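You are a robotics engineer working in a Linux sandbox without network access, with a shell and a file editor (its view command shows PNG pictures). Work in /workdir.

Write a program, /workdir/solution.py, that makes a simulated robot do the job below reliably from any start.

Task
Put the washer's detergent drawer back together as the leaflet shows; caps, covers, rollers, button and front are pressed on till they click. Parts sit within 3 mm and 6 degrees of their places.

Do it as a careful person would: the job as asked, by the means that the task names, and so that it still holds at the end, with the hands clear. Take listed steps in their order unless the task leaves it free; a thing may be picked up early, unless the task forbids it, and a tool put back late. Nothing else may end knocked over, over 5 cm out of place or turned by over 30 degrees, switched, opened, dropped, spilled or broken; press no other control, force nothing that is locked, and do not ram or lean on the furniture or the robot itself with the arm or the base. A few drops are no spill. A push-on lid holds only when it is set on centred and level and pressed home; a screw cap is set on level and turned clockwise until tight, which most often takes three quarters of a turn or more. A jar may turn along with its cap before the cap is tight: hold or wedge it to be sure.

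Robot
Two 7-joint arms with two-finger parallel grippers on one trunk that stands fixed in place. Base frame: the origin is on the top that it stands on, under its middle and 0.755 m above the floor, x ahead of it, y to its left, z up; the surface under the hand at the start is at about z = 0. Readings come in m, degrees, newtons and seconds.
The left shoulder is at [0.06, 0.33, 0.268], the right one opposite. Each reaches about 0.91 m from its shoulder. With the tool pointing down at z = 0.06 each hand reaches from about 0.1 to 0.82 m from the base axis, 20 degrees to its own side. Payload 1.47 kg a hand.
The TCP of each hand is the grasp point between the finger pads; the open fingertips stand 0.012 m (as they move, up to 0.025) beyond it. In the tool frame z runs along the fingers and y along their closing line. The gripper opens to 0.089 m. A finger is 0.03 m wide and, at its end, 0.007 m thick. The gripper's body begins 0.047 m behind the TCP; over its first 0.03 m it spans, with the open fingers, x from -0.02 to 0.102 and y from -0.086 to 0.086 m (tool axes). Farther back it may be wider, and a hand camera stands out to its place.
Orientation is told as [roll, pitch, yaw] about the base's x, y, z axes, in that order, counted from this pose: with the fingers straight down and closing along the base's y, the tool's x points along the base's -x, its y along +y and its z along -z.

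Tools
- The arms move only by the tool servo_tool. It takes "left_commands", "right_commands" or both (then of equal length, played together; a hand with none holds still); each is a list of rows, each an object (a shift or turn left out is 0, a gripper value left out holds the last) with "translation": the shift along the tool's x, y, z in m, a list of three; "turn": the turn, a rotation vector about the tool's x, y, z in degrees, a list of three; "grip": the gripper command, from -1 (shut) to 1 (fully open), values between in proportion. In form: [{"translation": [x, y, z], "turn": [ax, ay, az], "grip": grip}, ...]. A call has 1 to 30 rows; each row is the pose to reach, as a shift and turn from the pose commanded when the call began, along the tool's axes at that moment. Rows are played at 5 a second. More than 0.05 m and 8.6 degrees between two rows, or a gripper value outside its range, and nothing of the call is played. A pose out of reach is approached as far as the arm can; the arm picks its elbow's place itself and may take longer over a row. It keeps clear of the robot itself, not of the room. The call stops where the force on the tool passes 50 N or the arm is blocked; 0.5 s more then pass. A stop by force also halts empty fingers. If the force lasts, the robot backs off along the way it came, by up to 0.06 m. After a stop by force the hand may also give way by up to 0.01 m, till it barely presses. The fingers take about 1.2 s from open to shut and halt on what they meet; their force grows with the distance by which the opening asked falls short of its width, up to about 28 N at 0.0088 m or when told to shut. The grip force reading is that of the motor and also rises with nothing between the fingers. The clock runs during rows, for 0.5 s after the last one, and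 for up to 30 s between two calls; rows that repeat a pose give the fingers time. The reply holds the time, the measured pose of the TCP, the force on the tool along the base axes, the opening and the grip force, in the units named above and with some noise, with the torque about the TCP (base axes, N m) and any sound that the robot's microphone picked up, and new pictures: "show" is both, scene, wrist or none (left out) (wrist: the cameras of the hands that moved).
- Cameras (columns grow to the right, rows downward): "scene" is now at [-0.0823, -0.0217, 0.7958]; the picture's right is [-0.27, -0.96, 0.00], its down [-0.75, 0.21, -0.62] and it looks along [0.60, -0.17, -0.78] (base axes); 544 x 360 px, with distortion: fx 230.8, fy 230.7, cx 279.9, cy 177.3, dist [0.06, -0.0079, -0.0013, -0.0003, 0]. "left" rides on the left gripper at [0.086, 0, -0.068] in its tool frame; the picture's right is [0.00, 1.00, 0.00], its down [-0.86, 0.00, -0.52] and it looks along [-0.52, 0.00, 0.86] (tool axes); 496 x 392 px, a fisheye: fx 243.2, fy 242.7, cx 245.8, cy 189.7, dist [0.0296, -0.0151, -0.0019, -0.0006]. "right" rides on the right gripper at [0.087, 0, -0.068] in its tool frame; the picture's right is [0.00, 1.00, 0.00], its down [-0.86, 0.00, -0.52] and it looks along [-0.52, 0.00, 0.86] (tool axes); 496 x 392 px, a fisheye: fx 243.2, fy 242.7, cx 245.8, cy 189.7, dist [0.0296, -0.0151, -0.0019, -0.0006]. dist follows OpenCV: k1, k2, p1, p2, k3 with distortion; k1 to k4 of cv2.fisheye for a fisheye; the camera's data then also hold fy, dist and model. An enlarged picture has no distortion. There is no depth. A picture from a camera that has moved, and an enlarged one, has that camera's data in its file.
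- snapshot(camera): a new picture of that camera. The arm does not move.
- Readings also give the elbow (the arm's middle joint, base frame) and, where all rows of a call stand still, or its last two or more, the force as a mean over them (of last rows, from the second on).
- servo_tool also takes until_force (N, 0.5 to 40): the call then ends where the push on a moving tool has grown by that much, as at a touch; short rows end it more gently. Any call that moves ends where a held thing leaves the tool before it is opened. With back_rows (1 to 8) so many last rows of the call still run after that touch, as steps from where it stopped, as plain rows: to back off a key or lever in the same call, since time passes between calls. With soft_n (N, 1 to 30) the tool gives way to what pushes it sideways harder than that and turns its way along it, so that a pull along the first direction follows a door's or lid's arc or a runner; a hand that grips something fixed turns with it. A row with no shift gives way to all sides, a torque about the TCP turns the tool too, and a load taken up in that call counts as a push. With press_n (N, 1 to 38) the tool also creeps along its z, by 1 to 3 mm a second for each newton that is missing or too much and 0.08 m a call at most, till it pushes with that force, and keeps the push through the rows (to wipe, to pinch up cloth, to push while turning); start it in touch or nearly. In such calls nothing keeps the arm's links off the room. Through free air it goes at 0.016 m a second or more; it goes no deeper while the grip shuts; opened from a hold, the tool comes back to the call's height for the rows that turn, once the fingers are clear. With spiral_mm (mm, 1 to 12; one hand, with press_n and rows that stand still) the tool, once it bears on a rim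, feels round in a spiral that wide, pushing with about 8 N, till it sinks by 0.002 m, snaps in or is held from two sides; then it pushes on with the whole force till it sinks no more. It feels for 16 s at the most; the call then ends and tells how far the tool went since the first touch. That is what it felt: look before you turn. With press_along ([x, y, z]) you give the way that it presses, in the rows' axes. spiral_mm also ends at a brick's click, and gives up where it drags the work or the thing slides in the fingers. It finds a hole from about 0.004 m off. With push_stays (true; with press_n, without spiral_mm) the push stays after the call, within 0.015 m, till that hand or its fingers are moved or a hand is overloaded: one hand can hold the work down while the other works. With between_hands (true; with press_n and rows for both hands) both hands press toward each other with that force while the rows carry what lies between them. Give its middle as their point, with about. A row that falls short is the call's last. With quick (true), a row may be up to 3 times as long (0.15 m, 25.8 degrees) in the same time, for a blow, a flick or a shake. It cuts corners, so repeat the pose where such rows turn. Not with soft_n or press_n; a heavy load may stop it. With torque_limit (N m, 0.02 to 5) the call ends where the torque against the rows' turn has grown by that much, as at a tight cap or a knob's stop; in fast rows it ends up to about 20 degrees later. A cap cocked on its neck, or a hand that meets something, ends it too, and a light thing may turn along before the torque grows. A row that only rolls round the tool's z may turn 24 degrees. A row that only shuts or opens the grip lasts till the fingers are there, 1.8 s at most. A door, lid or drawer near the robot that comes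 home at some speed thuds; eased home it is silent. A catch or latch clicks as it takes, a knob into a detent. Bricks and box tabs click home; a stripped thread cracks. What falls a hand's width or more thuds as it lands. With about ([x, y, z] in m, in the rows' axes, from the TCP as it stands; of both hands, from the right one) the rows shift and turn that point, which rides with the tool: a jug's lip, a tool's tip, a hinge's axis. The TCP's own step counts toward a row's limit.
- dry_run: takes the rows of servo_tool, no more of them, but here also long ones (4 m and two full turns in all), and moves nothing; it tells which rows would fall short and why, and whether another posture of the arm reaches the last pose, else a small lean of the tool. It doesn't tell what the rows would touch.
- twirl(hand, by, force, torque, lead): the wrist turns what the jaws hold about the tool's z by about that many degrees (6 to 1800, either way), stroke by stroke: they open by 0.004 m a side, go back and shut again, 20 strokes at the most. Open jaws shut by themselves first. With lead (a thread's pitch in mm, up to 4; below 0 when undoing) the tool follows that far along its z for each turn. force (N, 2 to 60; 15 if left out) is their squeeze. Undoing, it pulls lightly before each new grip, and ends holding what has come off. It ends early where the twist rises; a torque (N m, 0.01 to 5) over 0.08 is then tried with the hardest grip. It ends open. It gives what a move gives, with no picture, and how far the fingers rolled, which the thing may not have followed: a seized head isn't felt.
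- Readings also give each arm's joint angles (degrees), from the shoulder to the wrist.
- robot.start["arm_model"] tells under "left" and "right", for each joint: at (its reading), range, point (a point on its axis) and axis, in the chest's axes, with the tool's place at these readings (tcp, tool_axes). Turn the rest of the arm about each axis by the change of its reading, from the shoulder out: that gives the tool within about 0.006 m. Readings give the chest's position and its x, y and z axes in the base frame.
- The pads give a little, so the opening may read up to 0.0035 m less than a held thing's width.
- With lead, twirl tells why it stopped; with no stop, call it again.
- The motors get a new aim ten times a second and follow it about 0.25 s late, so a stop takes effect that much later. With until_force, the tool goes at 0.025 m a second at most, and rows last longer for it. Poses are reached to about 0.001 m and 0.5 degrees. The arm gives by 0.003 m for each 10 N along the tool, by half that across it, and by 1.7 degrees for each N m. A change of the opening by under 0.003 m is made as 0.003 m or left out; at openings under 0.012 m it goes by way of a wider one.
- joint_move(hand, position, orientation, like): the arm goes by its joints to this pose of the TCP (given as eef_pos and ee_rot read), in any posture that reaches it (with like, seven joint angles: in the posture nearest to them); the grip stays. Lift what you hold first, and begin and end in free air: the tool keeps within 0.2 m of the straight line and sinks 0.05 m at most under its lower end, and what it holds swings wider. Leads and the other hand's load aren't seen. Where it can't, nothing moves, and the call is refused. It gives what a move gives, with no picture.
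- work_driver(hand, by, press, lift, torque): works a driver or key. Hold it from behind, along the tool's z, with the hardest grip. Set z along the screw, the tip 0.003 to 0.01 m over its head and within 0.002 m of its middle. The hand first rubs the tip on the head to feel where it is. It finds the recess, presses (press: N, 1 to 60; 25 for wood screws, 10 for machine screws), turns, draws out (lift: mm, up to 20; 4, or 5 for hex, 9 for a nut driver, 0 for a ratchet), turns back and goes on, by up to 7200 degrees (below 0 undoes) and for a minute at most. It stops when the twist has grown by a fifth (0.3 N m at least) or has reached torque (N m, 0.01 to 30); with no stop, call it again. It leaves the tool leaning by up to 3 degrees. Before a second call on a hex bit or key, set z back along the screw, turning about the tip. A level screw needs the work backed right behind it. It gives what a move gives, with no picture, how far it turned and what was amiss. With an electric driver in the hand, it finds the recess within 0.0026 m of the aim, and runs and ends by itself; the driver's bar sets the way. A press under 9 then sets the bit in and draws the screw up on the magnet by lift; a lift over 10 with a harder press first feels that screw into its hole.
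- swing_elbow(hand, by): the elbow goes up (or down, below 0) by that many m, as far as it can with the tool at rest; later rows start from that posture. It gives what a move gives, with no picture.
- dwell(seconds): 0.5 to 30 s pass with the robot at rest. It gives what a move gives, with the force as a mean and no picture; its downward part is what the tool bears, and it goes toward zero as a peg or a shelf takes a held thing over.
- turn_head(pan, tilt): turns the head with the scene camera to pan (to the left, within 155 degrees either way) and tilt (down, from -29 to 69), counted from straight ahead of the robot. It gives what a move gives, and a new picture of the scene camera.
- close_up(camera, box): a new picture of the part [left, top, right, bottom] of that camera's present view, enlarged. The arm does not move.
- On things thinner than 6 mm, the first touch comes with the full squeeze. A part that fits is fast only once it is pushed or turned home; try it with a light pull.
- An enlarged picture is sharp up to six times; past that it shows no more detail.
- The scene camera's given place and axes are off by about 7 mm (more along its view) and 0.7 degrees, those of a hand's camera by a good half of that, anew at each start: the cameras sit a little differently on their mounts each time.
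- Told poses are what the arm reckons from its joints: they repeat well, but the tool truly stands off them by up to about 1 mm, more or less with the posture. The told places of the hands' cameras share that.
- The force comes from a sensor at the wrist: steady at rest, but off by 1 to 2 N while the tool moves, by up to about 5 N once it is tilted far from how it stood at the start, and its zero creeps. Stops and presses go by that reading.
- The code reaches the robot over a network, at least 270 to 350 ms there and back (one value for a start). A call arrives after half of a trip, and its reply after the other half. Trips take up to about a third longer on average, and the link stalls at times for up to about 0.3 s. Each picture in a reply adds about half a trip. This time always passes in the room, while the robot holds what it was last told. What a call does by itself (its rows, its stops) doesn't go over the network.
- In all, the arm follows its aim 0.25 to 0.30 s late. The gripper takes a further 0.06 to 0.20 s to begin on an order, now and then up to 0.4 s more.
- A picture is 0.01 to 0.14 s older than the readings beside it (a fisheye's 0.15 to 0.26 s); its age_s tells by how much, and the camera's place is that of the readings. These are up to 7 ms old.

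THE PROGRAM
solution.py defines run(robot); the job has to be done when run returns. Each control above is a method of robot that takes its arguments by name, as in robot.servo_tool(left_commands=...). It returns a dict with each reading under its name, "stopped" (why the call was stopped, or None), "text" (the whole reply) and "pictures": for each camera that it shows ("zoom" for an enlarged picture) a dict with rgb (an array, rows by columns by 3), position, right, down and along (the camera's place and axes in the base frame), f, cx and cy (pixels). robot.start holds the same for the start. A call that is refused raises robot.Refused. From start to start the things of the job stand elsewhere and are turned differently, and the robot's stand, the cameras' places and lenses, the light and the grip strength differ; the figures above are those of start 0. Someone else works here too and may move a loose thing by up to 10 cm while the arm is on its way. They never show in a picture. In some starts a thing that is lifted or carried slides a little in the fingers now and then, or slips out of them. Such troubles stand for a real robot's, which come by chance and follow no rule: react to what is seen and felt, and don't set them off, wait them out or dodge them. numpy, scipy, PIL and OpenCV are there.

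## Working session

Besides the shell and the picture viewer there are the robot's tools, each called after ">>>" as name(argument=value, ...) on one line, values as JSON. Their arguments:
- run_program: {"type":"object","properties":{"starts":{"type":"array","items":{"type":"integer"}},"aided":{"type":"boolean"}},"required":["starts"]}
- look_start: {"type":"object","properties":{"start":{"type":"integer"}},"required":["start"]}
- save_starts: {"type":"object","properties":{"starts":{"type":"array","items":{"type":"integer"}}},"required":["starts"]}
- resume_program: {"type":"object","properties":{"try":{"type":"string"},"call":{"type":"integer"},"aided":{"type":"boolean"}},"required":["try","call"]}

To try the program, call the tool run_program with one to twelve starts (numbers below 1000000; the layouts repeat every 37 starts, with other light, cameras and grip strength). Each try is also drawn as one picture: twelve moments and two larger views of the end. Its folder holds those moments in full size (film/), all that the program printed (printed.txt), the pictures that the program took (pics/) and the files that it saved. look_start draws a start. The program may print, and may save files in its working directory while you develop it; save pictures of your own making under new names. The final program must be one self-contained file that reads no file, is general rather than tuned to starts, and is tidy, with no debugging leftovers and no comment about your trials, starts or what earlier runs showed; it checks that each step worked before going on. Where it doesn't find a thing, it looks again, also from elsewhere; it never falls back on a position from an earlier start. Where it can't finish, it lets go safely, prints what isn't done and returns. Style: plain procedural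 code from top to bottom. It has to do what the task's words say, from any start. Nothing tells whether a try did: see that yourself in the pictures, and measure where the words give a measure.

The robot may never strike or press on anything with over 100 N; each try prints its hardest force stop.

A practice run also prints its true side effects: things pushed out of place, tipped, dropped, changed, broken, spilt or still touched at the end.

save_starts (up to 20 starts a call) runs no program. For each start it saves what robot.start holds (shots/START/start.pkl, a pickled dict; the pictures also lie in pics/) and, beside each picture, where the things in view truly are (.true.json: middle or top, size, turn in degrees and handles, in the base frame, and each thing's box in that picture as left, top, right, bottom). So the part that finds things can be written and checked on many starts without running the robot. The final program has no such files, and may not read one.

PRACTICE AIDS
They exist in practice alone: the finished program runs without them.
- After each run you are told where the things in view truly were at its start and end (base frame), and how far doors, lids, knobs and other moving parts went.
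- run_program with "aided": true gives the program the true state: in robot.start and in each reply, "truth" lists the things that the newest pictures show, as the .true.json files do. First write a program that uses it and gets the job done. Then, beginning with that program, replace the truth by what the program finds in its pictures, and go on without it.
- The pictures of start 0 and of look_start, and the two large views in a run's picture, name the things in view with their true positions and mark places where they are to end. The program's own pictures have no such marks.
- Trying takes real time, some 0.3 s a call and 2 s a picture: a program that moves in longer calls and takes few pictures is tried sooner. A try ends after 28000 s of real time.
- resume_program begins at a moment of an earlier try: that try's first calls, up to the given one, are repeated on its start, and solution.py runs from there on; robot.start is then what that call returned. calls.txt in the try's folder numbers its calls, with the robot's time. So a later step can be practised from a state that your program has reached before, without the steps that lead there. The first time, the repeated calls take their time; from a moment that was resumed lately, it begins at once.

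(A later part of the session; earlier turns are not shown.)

```bash
cd /workdir; ls; wc -l src/*.py dev/*.py; cat src/a_shapes.py src/b_arms.py
```

```text
__pycache__
dev
pics
runs
shots
solution.py
src
start0
  190 src/a_shapes.py
  175 src/b_arms.py
  265 src/c_vision.py
  379 src/d_job.py
   27 dev/colstat.py
   18 dev/common.py
    7 dev/ds.py
    9 dev/dump.py
   10 dev/dump2.py
   11 dev/f2.py
   10 dev/f3.py
   21 dev/f4.py
   22 dev/f5.py
   15 dev/f6.py
   29 dev/fit_drawer.py
   47 dev/lib0.py
  128 dev/pfit.py
   15 dev/ps.py
   20 dev/rect.py
   13 dev/sheet.py
    8 dev/sv.py
   14 dev/t3.py
   19 dev/t4.py
   26 dev/t_det.py
   20 dev/t_det2.py
   14 dev/tri.py
   47 dev/x_log.py
   26 dev/x_survey.py
 1585 total
"""Puts the washer's detergent drawer back together.

Lengths are in mm, angles in degrees, and poses are 4 x 4 matrices in the robot's base frame.
Every thing is found by laying a model of its edges over the pictures of the hand cameras.
"""
import cv2
import numpy as np
from numpy.linalg import inv, norm
from scipy.spatial.transform import Rotation

# ---------------------------------------------------------------------------------- frames

X, Y, Z = np.eye(3)


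def frame(at=(0, 0, 0), turn=(0, 0, 0)):
    """The pose (or stack of poses) with this origin and this rotation vector."""
    at, turn = np.asarray(at, float), np.asarray(turn, float)
    pose = np.zeros(np.broadcast_shapes(at.shape, turn.shape)[:-1] + (4, 4))
    pose[..., :3, :3] = Rotation.from_rotvec(turn, degrees=True).as_matrix()
    pose[..., :3, 3] = at
    pose[..., 3, 3] = 1
    return pose


def spin(angle):
    return frame(turn=angle * Z)


def carry(pose, points):
    return np.asarray(points, float) @ pose[:3, :3].T + pose[:3, 3]


def raised(pose, height):
    return frame(height * Z) @ pose


def turn_of(pose):
    return Rotation.from_matrix(pose[:3, :3]).as_rotvec(degrees=True)


def yaw_of(pose):
    return np.degrees(np.arctan2(pose[1, 0], pose[0, 0]))


def tilt_of(pose):
    return np.degrees(np.arccos(np.clip(pose[2, 2], -1, 1)))


def bearing(angle):
    return np.array([np.cos(np.radians(angle)), np.sin(np.radians(angle)), 0])


def unit(vectors):
    return vectors / np.maximum(norm(vectors, axis=-1, keepdims=True), 1e-9)


# ---------------------------------------------------------------------------------- shapes


def box(x0, x1, y0, y1, z0, z1):
    return [min(x0, x1), min(y0, y1), z0], [max(x0, x1), max(y0, y1), z1]


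def drum(x, y, radius, z0, z1, top_radius=None):
    return x, y, radius, top_radius or radius, z0, z1


def inside(shape, points, margin=0.0):
    """Which points lie in the shape grown by the margin."""
    points = points[:, None]
    low, high = shape["boxes"][:, 0] - margin, shape["boxes"][:, 1] + margin
    x, y, r0, r1, z0, z1 = shape["drums"].T
    z = points[..., 2]
    radius = r0 + (r1 - r0) * np.clip((z - z0) / (z1 - z0), 0, 1) + margin
    in_drum = (np.hypot(points[..., 0] - x, points[..., 1] - y) < radius) & (z > z0 - margin) & (z < z1 + margin)
    return ((points > low) & (points < high)).all(2).any(1) | in_drum.any(1)


def screened(shape, points, eye, shrink=0.15):
    """Which points the shape hides from the eye."""
    ray = eye - points
    ray = np.where(np.abs(ray) < 1e-6, 1e-6, ray)[:, None]
    points = points[:, None]
    a, b = (shape["boxes"][:, 0] + shrink - points) / ray, (shape["boxes"][:, 1] - shrink - points) / ray
    enter, leave = np.minimum(a, b).max(2), np.maximum(a, b).min(2)
    hidden = ((enter < leave) & (leave > 0) & (enter < 1)).any(1)
    x, y, r0, r1, z0, z1 = shape["drums"].T
    dx, dy = points[..., 0] - x, points[..., 1] - y
    square, mixed = ray[..., 0] ** 2 + ray[..., 1] ** 2, dx * ray[..., 0] + dy * ray[..., 1]
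    gap = mixed ** 2 - square * (dx ** 2 + dy ** 2 - (np.minimum(r0, r1) - shrink) ** 2)
    root = np.sqrt(np.maximum(gap, 0))
    a, b = (z0 + shrink - points[..., 2]) / ray[..., 2], (z1 - shrink - points[..., 2]) / ray[..., 2]
    enter = np.maximum((-mixed - root) / square, np.minimum(a, b))
    leave = np.minimum((-mixed + root) / square, np.maximum(a, b))
    return hidden | ((gap > 0) & (enter < leave) & (leave > 0) & (enter < 1)).any(1)


def steps(start, end, step):
    count = max(1, int(round(abs(end - start) / step)))
    return start + (np.arange(count) + 0.5) * (end - start) / count


def solid(boxes=(), drums=(), rings=(), step=1.5):
    """A shape made of boxes and upright drums, with points along its outer edges and on its skin."""
    shape = {"boxes": np.array(boxes, float).reshape(-1, 2, 3), "drums": np.array(drums, float).reshape(-1, 6)}
    points, along, skin = [], [], []
    for corners in shape["boxes"]:
        for axis in range(3):
            a, b = (axis + 1) % 3, (axis + 2) % 3
            run = steps(*corners[:, axis], step)
            across = [0.2 * (i * np.eye(3)[a] + j * np.eye(3)[b]) for i in (-1, 1) for j in (-1, 1)]
            for at_a in corners[:, a]:
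                for at_b in corners[:, b]:
                    edge = np.zeros((len(run), 3))
                    edge[:, axis], edge[:, a], edge[:, b] = run, at_a, at_b
                    edge = edge[sum(inside(shape, edge + shift).astype(int) for shift in across) == 1]
                    points.append(edge)
                    along.append(np.tile(np.eye(3)[axis], (len(edge), 1)))
        spans = [np.linspace(low, high, 2 + int((high - low) / (3 * step))) for low, high in corners.T]
        skin.append(np.stack(np.meshgrid(*spans), -1).reshape(-1, 3))
    circles = list(rings)
    for x, y, r0, r1, z0, z1 in shape["drums"]:
        circles += [(x, y, r0, z0), (x, y, r1, z1)]
        skin += [[x, y, z] + r0 * bearing(angle)[None] for z in np.linspace(z0, z1, 2 + int((z1 - z0) / (3 * step)))
                 for angle in range(0, 360, 30)]
    for x, y, radius, z in dict.fromkeys(circles):
        outward = np.array([bearing(angle) for angle in steps(0, 360, 57 * step / max(radius, 5))])
        edge = [x, y, z] + radius * outward
        if (x, y, radius, z) not in rings:
            free = ~inside(shape, edge + 0.3 * outward, 0.05)
            edge, outward = edge[free], outward[free]
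        points.append(edge)
        along.append(np.cross(Z, outward))
    skin = np.vstack(skin)
    shape.update(points=np.vstack(points), along=np.vstack(along), step=step, skin=skin[~inside(shape, skin, -0.3)],
                 middle=(skin.min(0) + skin.max(0)) / 2, radius=norm(np.ptp(skin, axis=0)) / 2)
    return shape


def walls(length, width, height, thick, floor):
    return [box(-length, length, -width, width, 0, floor)] + [
        wall for side in (-1, 1) for wall in (box(-length, length, side * width, side * (width - thick), 0, height),
                                              box(side * length, side * (length - thick), -width, width, 0, height))]


def drawer_shape():
    """The drawer: x runs toward its front, y to the left."""
    boxes, drums = walls(100, 78, 42, 3, 3) + [box(100, 123, -70, 70, 0, 4)], []
    for side in (-1, 1):
        boxes += [box(-100, 100, 28 * side, 31 * side, 0, 42), box(-8, -5, 31 * side, 75 * side, 0, 30),
                  box(-129, -100, 44 * side, 74 * side, 0, 23.5)]
        for x, y, foot, top in (-116, 59 * side, 23.5, 39), (112, 55 * side, 4, 34):
            drums += [drum(x, y, 4, foot, top - 2), drum(x, y, 4, top - 2, top, 2.5)]
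        for x, y, half in (-70, 0, 28), (20, 0, 28), (-55, -53, 22):
            for rib in (-1, 1):
                span = y + side * half, y + side * (half - 4)
                boxes += [box(x + 1.9 * rib, x + 4.9 * rib, *span, 3, 38), box(x + 3.7 * rib, x + 4.9 * rib, *span, 3, 42)]
    drums += [drum(-65, 53, 11, 3, 33), drum(-65, 53, 5, 33, 45), drum(-65, 53, 5, 45, 47, 3.5)]
    return solid(boxes, drums, step=2)


def divider_shape(half):
    return solid([box(-1.5, 1.5, -half, half, 4, 38), box(-1.5, 1.5, 3 - half, half - 3, 0, 4),
                  box(-1.5, 1.5, -12.8, 12.8, 38, 60)], step=1)


DRAWER = drawer_shape()
NARROW_DIVIDER, WIDE_DIVIDER = divider_shape(21.15), divider_shape(27.15)
CUP = solid(walls(50, 21.4, 52, 2.4, 2.4) + [box(-6, -3.6, -19, 19, 41, 52)],
            [drum(-28, 0, 5, 2.4, 40), drum(-28, 0, 5, 40, 42, 3.5)])
CAP = solid(drums=[drum(0, 0, 9, 0, 60.5), drum(0, 0, 9, 60.5, 62, 7.5)], rings=[(0, 0, 9.05, 39.5)], step=1)
COVER = solid([box(-25, 25, -18.5, 18.5, 0, 7), box(-28, 28, -21.5, 21.5, 7, 9.5), box(-15, 15, -2, 2, 9.5, 26)], step=1)
BUTTON = solid(drums=[drum(0, 0, 11, 0, 17.6), drum(0, 0, 15, 17.6, 26.7), drum(0, 0, 15, 26.7, 28, 13.6)], step=1)
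ROLLER = solid(drums=[drum(0, 0, 12, 0, 14)], rings=[(0, 0, 5.3, 14)], step=1)
FRONT = solid([box(-11, 11, -88, 88, 0, 70)], step=2)


def fingertip(width):
    """How far the fingertips stand beyond the TCP at this opening."""
    return np.sqrt(55 ** 2 - (width / 2 - 8.9) ** 2) - 29.7


def hand_boxes(width):
    """The fingers, knuckles and body of a gripper, in its tool frame."""
    tip, boxes = fingertip(width), [box(-20, 20, -50, 50, -80, -47), box(-40, 40, -52, 52, -200, -80)]
    for side in (-1, 1):
        for thick, begin, end in (7, 0, 13), (13, 13, 36), (22, 36, 52), (38, 52, 66), (46, 66, 90):
            boxes.append(box(-15, 15, side * width / 2, side * (width / 2 + thick), tip - end, tip - begin))
    return boxes


# ---------------------------------------------------------------------------------- arms

SHOULDER = {"left": np.array([60, 330, 268.0]), "right": np.array([60, -330, 268.0])}
FINGERS_DOWN = np.diag([-1.0, 1, -1, 1])
FULL_WIDTH = 88.8

link = {}       # the robot and its latest readings
aims = {}       # the pose that each hand is commanded to
lenses = {}     # for each camera: a whole picture, its told place, the correction to that, and its colour cast


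def ask(name, **arguments):
    reply = getattr(link["robot"], name)(**arguments)
    link.update(reply)
    return reply


def tool(hand):
    pose = frame(1000 * np.array(link[hand + "_eef_pos"]))
    pose[:3, :3] = Rotation.from_euler("xyz", link[hand + "_ee_rot"], degrees=True).as_matrix()
    return pose @ FINGERS_DOWN


def opening(hand):
    return 1000 * link[hand + "_width"]


def tool_pose(at, yaw, lean=0):
    """Fingers down, turned by the yaw, then leaning their tips toward the camera's side."""
    return frame(at) @ spin(yaw) @ frame(turn=lean * Y) @ FINGERS_DOWN


def outward(hand, at):
    return np.degrees(np.arctan2(at[1] - SHOULDER[hand][1], at[0] - SHOULDER[hand][0]))


def stance(hand, pose):
    """A tool pose as place, lean and yaw, the yaw counted so that no path crosses the wrist's stop."""
    axis = np.cross(-Z, pose[:3, 2])
    lean = unit(axis) * np.degrees(np.arctan2(norm(axis), -pose[2, 2]))
    stop = outward(hand, pose[:3, 3])
    yaw = (yaw_of(frame(turn=-lean) @ pose @ FINGERS_DOWN) - stop) % 360 + stop
    return np.r_[pose[:3, 3], lean, yaw]


def reaches(hand, pose):
    arm = pose[:3, 3] - 247 * pose[:3, 2] - SHOULDER[hand]
    along = arm @ pose[:3, 2]
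    wrist = np.hypot(along, norm(arm - along * pose[:3, 2]) - 76)
    return 200 < wrist < 632 and 30 < stance(hand, pose)[6] - outward(hand, pose[:3, 3]) < 330


def grip_value(width):
    return float(np.clip(2 * width / FULL_WIDTH - 1, -1, 1))


def move(hand, *goals, width=None, pace=35, rest=1, **options):
    """Takes the tool through the poses, at most pace mm a row. Returns the last reply."""
    path, here = [], stance(hand, aims[hand])
    for goal in goals:
        change = stance(hand, goal) - here
        count = int(max(1, np.ceil(norm(change[:3]) / pace), np.ceil((norm(change[3:6]) + abs(change[6])) / min(8, 2 * pace))))
        for step in here + change * np.arange(1, count + 1)[:, None] / count:
            path.append(frame(step[:3], step[3:6]) @ spin(step[6]) @ FINGERS_DOWN)
        path += path[-1:] * rest
        here = here + change
    while True:
        start = aims[hand]
        count = next((i for i, pose in enumerate(path[:30]) if norm(turn_of(inv(start) @ pose)) > 165), min(30, len(path)))
        rows = [{"translation": (step[:3, 3] / 1000).tolist(), "turn": turn_of(step).tolist()}
                for step in inv(start) @ np.array(path[:count])]
        if width is not None:
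            rows[0]["grip"] = grip_value(width)
        reply = ask("servo_tool", **{hand + "_commands": rows}, **options)
        if reply["stopped"]:
            aims[hand] = halted_at(hand, [start] + path[:count])
            return reply
        aims[hand], path = path[count - 1], path[count:]
        if not path:
            return reply


def halted_at(hand, path):
    """Where a stop has left the commanded pose: on the path, abreast of the tool."""
    between = [a @ frame(share * (inv(a) @ b)[:3, 3], share * turn_of(inv(a) @ b))
               for a, b in zip(path, path[1:]) for share in np.linspace(0, 1, 21)]
    nearest = min(between, key=lambda pose: offset(pose, tool(hand)))
    return nearest if offset(nearest, tool(hand)) < 4 else tool(hand)


def offset(pose, other):
    return norm(pose[:3, 3] - other[:3, 3]) + norm(turn_of(inv(pose) @ other))


def trim_aim(hand):
    """In free air the tool stands at its commanded pose, so their difference is an error in the reckoning."""
    error = inv(aims[hand]) @ tool(hand)
    share = 0.3 if offset(np.eye(4), error) < 2 else 1
    aims[hand] = aims[hand] @ frame(share * error[:3, 3], share * turn_of(error))


def force(hand):
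    return np.array(link[hand + "_contact_force"])


def set_fingers(hand, width):
    return ask("servo_tool", **{hand + "_commands": [{"grip": grip_value(width)}] * 3})


def unfold(hand, at):
    """Brings the arm into its elbow-up posture, with the camera on the far side of the hand."""
    swing = outward(hand, at) * (1 if hand == "right" else -1)
    ask("joint_move", hand=hand, position=(np.array(at) / 1000).tolist(), orientation=[0, 0, 180],
        like=[swing, 0, 0, 90, 0, 90, swing])
    aims[hand] = tool(hand)


# ---------------------------------------------------------------------------------- pictures


def camera_pose(picture):
    pose = frame(1000 * np.array(picture["position"]))
    pose[:3, :3] = Rotation.from_matrix(np.c_[picture["right"], picture["down"], picture["along"]]).as_matrix()
    return pose


def robot_parts():
    """Shapes and poses of the hands and arms, for what they hide."""
    parts = []
    for hand in SHOULDER:
        pose = tool(hand)
        parts.append(({"boxes": np.array(hand_boxes(opening(hand))), "drums": np.zeros((0, 6))}, pose))
        joints = [SHOULDER[hand] * [1, 1, 0], SHOULDER[hand], 1000 * np.array(link[hand + "_elbow"]), carry(pose, -247 * Z)]
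        for a, b in zip(joints, joints[1:]):
            limb = frame(a)
            limb[:3, :3] = Rotation.align_vectors([b - a], [Z])[0].as_matrix()
            parts.append(({"boxes": np.zeros((0, 2, 3)), "drums": np.array([drum(0, 0, 80, -50, norm(b - a) + 50)])}, limb))
    return parts


def look(camera, point, radius):
    """A close-up of the ball around the point."""
    lens = lenses[camera]
    whole = lens["picture"]
    ray = carry(inv((tool(camera) if camera in SHOULDER else np.eye(4)) @ lens["place"] @ lens["correction"]), point)
    spread = np.arctan2(norm(ray[:2]), ray[2]) + np.arctan(radius / norm(ray)) * np.array([-1, 1])
    if whole["model"] != "fisheye":
        spread = np.tan(spread.clip(-1.2, 1.2))
    spread = whole["f"] * spread * (1 + whole["dist"][0] * spread ** 2 + whole["dist"][1] * spread ** 4)
    half = np.clip(np.ptp(spread) / 2, 42, 150)
    size = np.array(whole["rgb"].shape[1::-1])
    middle = np.clip([whole["cx"], whole["cy"]] + spread.mean() * unit(ray[:2]), half, size - half)
    corners = [int(value) for value in np.r_[middle - half, middle + half]]
    picture = ask("close_up", camera=camera, box=corners)["pictures"]["zoom"]
    return {"rgb": np.asarray(picture["rgb"]), "f": picture["f"], "centre": np.array([picture["cx"], picture["cy"]]),
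            "told": camera_pose(picture), "camera": camera, "robot": robot_parts()}


def viewpoint(point, distance, yaw, slant, lean=0):
    """The tool pose from which the camera sees the point at this distance and slant from the vertical."""
    pose = tool_pose((0, 0, 0), yaw, lean)
    eye = point + distance * (np.cos(np.radians(slant)) * Z - np.sin(np.radians(slant)) * bearing(yaw))
    return frame(eye - carry(pose, lenses["right"]["place"][:3, 3])) @ pose


def connect(robot):
    link.clear()
    link.update(robot.start, robot=robot)
    aims.update({hand: tool(hand) for hand in SHOULDER})
    pictures = dict(robot.start["pictures"], **ask("turn_head", pan=-16, tilt=52)["pictures"])
    for camera, picture in pictures.items():
        lenses[camera] = {"picture": picture, "place": inv(aims.get(camera, np.eye(4))) @ camera_pose(picture),
                          "correction": np.eye(4), "white": np.array([1.1, 1, 0.9])}
```

```bash
cd /workdir; cat src/c_vision.py
```

```text
# ---------------------------------------------------------------------------------- seeing

# Ranges of hue, saturation and value.
COLOURS = {
    "blue": ((193, 245), (0.12, 2), (0.06, 2)), "yellow": ((37, 78), (0.27, 2), (0.12, 2)),
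    "orange": ((20, 42), (0.36, 2), (0.33, 2)), "red": ((-20, 16), (0.42, 2), (0.12, 2)),
    "teal": ((147, 196), (0.27, 2), (0.1, 2)), "grey": ((-99, 399), (-1, 0.26), (0.17, 0.8)),
    "black": ((-99, 399), (-1, 0.3), (-1, 0.47)), "white": ((-99, 399), (-1, 0.24), (0.27, 2)),
    "green": ((95, 150), (0.2, 2), (0.08, 2))}
LEVEL = np.array([1, 1, 0, 0, 0, 1])


def eye_pose(view):
    return view["told"] @ lenses[view["camera"]]["correction"]


def project(view, points):
    seen = carry(inv(eye_pose(view)), points)
    return view["centre"] + view["f"] * seen[..., :2] / np.maximum(seen[..., 2:], 1)


def rays(view, pixels):
    return np.c_[(pixels - view["centre"]) / view["f"], np.ones(len(pixels))] @ eye_pose(view)[:3, :3].T


def pixel_size(view, point):
    return carry(inv(eye_pose(view)), point)[2] / view["f"]


def in_picture(view, pixels, border=6):
    return ((pixels > border) & (pixels < np.array(view["rgb"].shape[1::-1]) - 1 - border)).all(-1)


def smooth(view):
    if "smooth" not in view:
        view["smooth"] = cv2.GaussianBlur(view["rgb"].astype(np.float32), (0, 0), 0.9)
    return view["smooth"]


def likeness(view, colour):
    """For each pixel, from 0 to 1, how well it has this colour."""
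    if colour not in view:
        hue, saturation, value = cv2.split(cv2.cvtColor(smooth(view) / np.float32(255 * lenses[view["camera"]]["white"]), cv2.COLOR_RGB2HSV))
        view[colour] = 1
        for channel, (low, high), soft in zip(((hue + 60) % 360 - 60, saturation, value), COLOURS[colour], (6, 0.1, 0.1)):
            view[colour] = view[colour] * np.clip(np.minimum(channel - low, high - channel) / soft + 0.5, 0, 1)
    return view[colour]


def edge_distances(view):
    """For each of eight directions, how many pixels it is to the next edge that faces that way."""
    if "edges" not in view:
        gx, gy = (cv2.Sobel(smooth(view), cv2.CV_32F, 1 - i, i, scale=1 / 4) for i in (0, 1))
        xx, xy, yy = (cv2.GaussianBlur((a * b).sum(2), (0, 0), 0.8) for a, b in ((gx, gx), (gx, gy), (gy, gy)))
        strength, angle = np.hypot(xx - yy, 2 * xy) ** 0.5, np.arctan2(2 * xy, xx - yy) / 2
        rows, columns = np.indices(strength.shape, dtype=np.float32)
        ridge = strength > max(5, 2.5 * np.median(strength))
        for side in (-1, 1):
            ridge &= strength >= cv2.remap(strength, columns + side * np.cos(angle), rows + side * np.sin(angle), cv2.INTER_LINEAR)
        view["edges"] = np.array([cv2.distanceTransform(
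            1 - (ridge & (np.cos(2 * (angle - way * np.pi / 8)) > 0.7)).astype(np.uint8), cv2.DIST_L2, 3) for way in range(8)])
    return view["edges"]


def in_sight(view, points, others):
    """Which points lie in the picture, hidden neither by the robot nor by the other things."""
    eye = eye_pose(view)[:3, 3]
    seen = in_picture(view, project(view, points))
    for shape, pose in view["robot"] + list(others):
        back = inv(pose)
        if not inside(shape, carry(back, eye[None]))[0]:
            seen[seen] = ~screened(shape, carry(back, points[seen]), carry(back, eye))
    return seen


def outline(shape, pose, view, others=(), most=700):
    """The shape's visible edge points (in its own frame), their pixels and the edges' normals in the picture."""
    eye = carry(inv(pose), eye_pose(view)[:3, 3])
    points, along = [shape["points"]], [shape["along"]]
    for x, y, r0, r1, z0, z1 in shape["drums"][shape["drums"][:, 2] == shape["drums"][:, 3]]:
        toward = np.degrees(np.arctan2(eye[1] - y, eye[0] - x))
        half = np.degrees(np.arccos(min(1, r0 / (1e-6 + np.hypot(eye[0] - x, eye[1] - y)))))
        for side in (-1, 1):
            points.append(np.array([[x, y, z] for z in steps(z0, z1, shape["step"])]) + r0 * bearing(toward + side * half))
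            along.append(np.tile(Z, (len(points[-1]), 1)))
    points, along = np.vstack(points), np.vstack(along)
    keep = np.flatnonzero(in_picture(view, project(view, carry(pose, points)))
                          & (norm(np.cross(along, unit(points - eye)), axis=1) > 0.25))
    keep = keep[::1 + len(keep) // (2 * most)]
    keep = keep[~screened(shape, points[keep], eye)]
    keep = keep[in_sight(view, carry(pose, points[keep]), others)]
    pixels = project(view, carry(pose, points[keep]))
    run = unit(project(view, carry(pose, points[keep] + 0.3 * along[keep])) - pixels)
    return points[keep], pixels, run[:, ::-1] * [-1, 1]


def probes(shape, pose, view, others=(), most=130):
    """Edge points with their directions, and points just inside and just outside the shape's image."""
    points, pixels, normals = outline(shape, pose, view, others, most)
    eye, points = eye_pose(view), carry(pose, points)
    ways = np.round(np.arctan2(normals[:, 1], normals[:, 0]) * 8 / np.pi).astype(int) % 8
    across = normals @ eye[:3, :2].T
    size = pixel_size(view, carry(pose, shape["middle"]))
    beside = []
    for gap, wanted in (max(1.2, 1.2 * size), True), (max(2.5, 3 * size), False):
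        both = np.vstack([points + gap * across, points - gap * across])
        far = carry(inv(pose), 3 * both - 2 * eye[:3, 3])
        beside.append(both[screened(shape, far, carry(inv(pose), eye[:3, 3]), 0) == wanted])
    inner, outer = beside[0][::2], beside[1]
    return points, ways, inner, outer[in_sight(view, outer, others)]


def agreement(view, colour, probe, motions, tolerance):
    """How well edges and colour bear out the probes after each of these motions."""
    points, ways, inner, outer = probe
    if min(len(points), len(inner)) < 6:
        return np.zeros(len(motions))
    to_eye = (inv(eye_pose(view)) @ motions)[:, :3].astype(np.float32)
    seen = to_eye[:, :, :3] @ np.vstack([points, inner, outer]).T.astype(np.float32) + to_eye[:, :, 3:]
    scale = view["f"] / np.maximum(seen[:, 2], 1)
    height, width = view["rgb"].shape[:2]
    columns = (seen[:, 0] * scale + (view["centre"][0] + 0.5)).clip(0, width - 1).astype(np.int32)
    rows = (seen[:, 1] * scale + (view["centre"][1] + 0.5)).clip(0, height - 1).astype(np.int32)
    count = len(points)
    reach = max(1.5, tolerance / pixel_size(view, points.mean(0)))
    on_edge = np.maximum(0, 1 - (edge_distances(view)[ways, rows[:, :count], columns[:, :count]] / reach) ** 2).mean(1)
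    like = likeness(view, colour)[rows[:, count:], columns[:, count:]]
    return on_edge + 0.6 * like[:, :len(inner)].mean(1) - 0.4 * like[:, len(inner):].sum(1) / max(1, len(outer))


def nudged(basis, twists):
    """The motions that shift and turn by these twists along and about the axes of the basis."""
    return basis @ frame(twists[..., :3], twists[..., 3:]) @ inv(basis)


def hunt(shape, colour, pose, views, slack, basis=None, others=(), tries=700):
    """The pose near the given one that agrees best with the views; slack says how far each of six motions may go."""
    basis = frame(carry(pose, shape["middle"])) if basis is None else basis
    dice, slack = np.random.default_rng(0), np.asarray(slack, float)
    marks = [probes(shape, pose, view, others) for view in views]
    sway = max(slack[:3].max(), np.radians(slack[3:].max()) * shape["radius"] / 2)
    twists = np.zeros((1, 6))
    for scale in 1, 0.4, 0.16, 0.07:
        twists = np.vstack([twists, twists[dice.integers(len(twists), size=tries)] + scale * slack * dice.normal(size=(tries, 6))])
        motions = nudged(basis, twists)
        score = np.mean([agreement(view, colour, probe, motions, 0.7 * scale * sway) for view, probe in zip(views, marks)], 0)
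        score -= 0.01 * ((twists / np.maximum(slack, 1e-6)) ** 2).sum(1)
        twists = twists[np.argsort(-score)[:12]]
    return nudged(basis, twists[0]) @ pose


def match(shape, pose, view, others, reach):
    """For each visible edge point, the picture's edge within reach (pixels): points, pixels, normals and weights."""
    points, pixels, normals = outline(shape, pose, view, others)
    if not len(points):
        return points, pixels, normals, np.zeros(0)
    offsets = np.arange(-reach - 1.5, reach + 1.6, 0.5)
    profile = 0
    for aside in -3, -1.5, 0, 1.5, 3:
        spots = ((pixels + aside * normals[:, ::-1] * [1, -1])[:, None] + offsets[:, None] * normals[:, None]).astype(np.float32)
        profile = profile + cv2.remap(smooth(view), spots[..., 0], spots[..., 1], cv2.INTER_LINEAR, borderMode=cv2.BORDER_REPLICATE) / 5
    slope = norm(profile[:, 4:] - profile[:, :-4], axis=2)
    offsets = offsets[3:-3]
    peaks = np.where((slope[:, 1:-1] > slope[:, :-2]) & (slope[:, 1:-1] >= slope[:, 2:]), slope[:, 1:-1], 0)
    best, each = (peaks * np.exp(-1.4 * (offsets / reach) ** 2)).argmax(1), np.arange(len(points))
    before, top, after = (slope[each, best + i] for i in range(3))
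    found = offsets[best] + np.clip(0.25 * (before - after) / np.minimum(before - 2 * top + after, -1e-6), -0.25, 0.25)
    return points, pixels + found[:, None] * normals, normals, np.clip((peaks[each, best] - 4) / 10, 0, 1)


def solve(pose, views, matches, slack, basis, scatter, lens_slack=np.zeros(6)):
    """The twist of the thing, and of the camera on its mount, that lays the edge points best on their matches."""
    slack = np.r_[slack, lens_slack]
    free, twist = slack > 0, np.zeros(12)
    for _ in range(5):
        normal, pull = np.diag(1 / slack[free] ** 2), -twist[free] / slack[free] ** 2
        for view, (points, pixels, normals, weights) in zip(views, matches):
            to_eye = inv(eye_pose(view) @ frame(twist[6:9], twist[9:]))
            seen = carry(to_eye @ nudged(basis, twist[:6]) @ pose, points)
            flat, axes = seen[:, :2] / seen[:, 2:], to_eye @ basis
            miss = ((pixels - view["centre"] - view["f"] * flat) * normals).sum(1)
            slope = view["f"] / seen[:, 2:] * np.c_[normals, -(normals * flat).sum(1)]
            change = np.c_[slope @ axes[:3, :3], np.radians(np.cross(seen - axes[:3, 3], slope) @ axes[:3, :3]),
                           -slope, -np.radians(np.cross(seen, slope))][:, free]
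            weights = weights / (1 + (miss / scatter) ** 2) * min(1, 150 / max(1, len(miss)))
            normal, pull = normal + change.T @ (weights[:, None] * change), pull + change.T @ (weights * miss)
        twist[free] += np.linalg.solve(normal, pull)
    return twist


def refine(shape, pose, views, slack, basis=None, others=()):
    """Draws the pose onto the edges in the views."""
    basis = frame(carry(pose, shape["middle"])) if basis is None else basis
    fitted = pose
    for reach in 1.5, 0.9, 0.6:
        pixels = [max(2 + reach, reach / pixel_size(view, carry(pose, shape["middle"]))) for view in views]
        matches = [match(shape, fitted, view, others, within) for view, within in zip(views, pixels)]
        fitted = nudged(basis, solve(pose, views, matches, slack, basis, np.mean(pixels) / 4)[:6]) @ pose
    return fitted


def support(shape, colour, pose, views, others=()):
    """From 0 to 1, the share of the shape's visible edges that the views show, lessened where its colour is missing."""
    shares, counts = [], []
    for view in views:
        near = max(1, 0.5 / pixel_size(view, carry(pose, shape["middle"])))
        points, pixels, normals, weights = match(shape, pose, view, others, 2.5 * near)
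        inner = probes(shape, pose, view, others)[2]
        if min(len(points), len(inner)) >= 12:
            miss = norm(pixels - project(view, carry(pose, points)), axis=1)
            columns, rows = np.round(project(view, inner)).astype(int).clip(0, np.array(view["rgb"].shape[1::-1]) - 1).T
            coloured = likeness(view, colour)[rows, columns].mean()
            shares.append(np.mean(np.minimum(1, 2 * weights) * (miss < near)) * min(1, coloured / 0.5))
            counts.append(len(points))
    return float(np.average(shares, weights=counts)) if shares else 0.0


def fit(shape, colour, pose, views, slack, basis=None, others=()):
    """The best pose near the given one, and its support."""
    pose = refine(shape, hunt(shape, colour, pose, views, slack, basis, others), views, slack, basis, others)
    return pose, support(shape, colour, pose, views, others)


def candidates(shape, colour, view, restings, others=(), most=6):
    """Poses anywhere in the view at which the shape may lie; restings are its poses at the origin of the table."""
    grid = np.clip(shape["radius"] / 9, 2.5, 7)
    table = rays(view, np.array([view["rgb"].shape[1::-1]]) / 2)[0]
    eye = eye_pose(view)[:3, 3]
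    size = eye[2] / max(0.3, -table[2]) / view["f"]
    stride = max(1, int(grid / size))
    mask = cv2.morphologyEx((likeness(view, colour) > 0.4).astype(np.uint8), cv2.MORPH_OPEN, np.ones((2, 2)))
    mask = cv2.dilate(mask, np.ones((stride + 2, stride + 2)))
    _, labels, stats, _ = cv2.connectedComponentsWithStats(mask)
    found = []
    for label in 1 + np.argsort(-stats[1:, cv2.CC_STAT_AREA])[:14]:
        if stats[label, cv2.CC_STAT_AREA] * size ** 2 < 0.12 * shape["radius"] ** 2:
            break
        sights = rays(view, stride * np.argwhere(labels[::stride, ::stride] == label)[:, ::-1])
        sights = sights[sights[:, 2] < -0.2]
        for resting in restings:
            middle = carry(resting, shape["middle"])
            spots = eye + sights * ((middle[2] - eye[2]) / sights[:, 2:])
            spots = spots[(spots[:, 0] > 120) & (spots[:, 0] < 820) & (np.abs(spots[:, 1]) < 850)]
            spots = spots[in_sight(view, spots, others)][::1 + len(spots) // 1500]
            if len(spots):
                centre = spots[norm(spots - spots.mean(0), axis=1).argmin()]
                pose = frame(centre - middle) @ resting
                motions = frame(spots - centre)
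                score = agreement(view, colour, probes(shape, pose, view, most=90), motions, 1.3 * grid)
                found += [(score[i], motions[i] @ pose) for i in np.argsort(-score)[:3]]
    chosen = []
    for _, pose in sorted(found, key=lambda entry: -entry[0]):
        if all(apart(shape, pose, other) > 3 * grid for other in chosen):
            chosen.append(pose)
            if len(chosen) == most:
                break
    return chosen


def apart(shape, pose, other):
    """How far the shape's skin at most lies from where it is in the other pose."""
    points = shape["skin"][::1 + len(shape["skin"]) // 40]
    return norm(carry(pose, points) - carry(other, points), axis=1).max()
```

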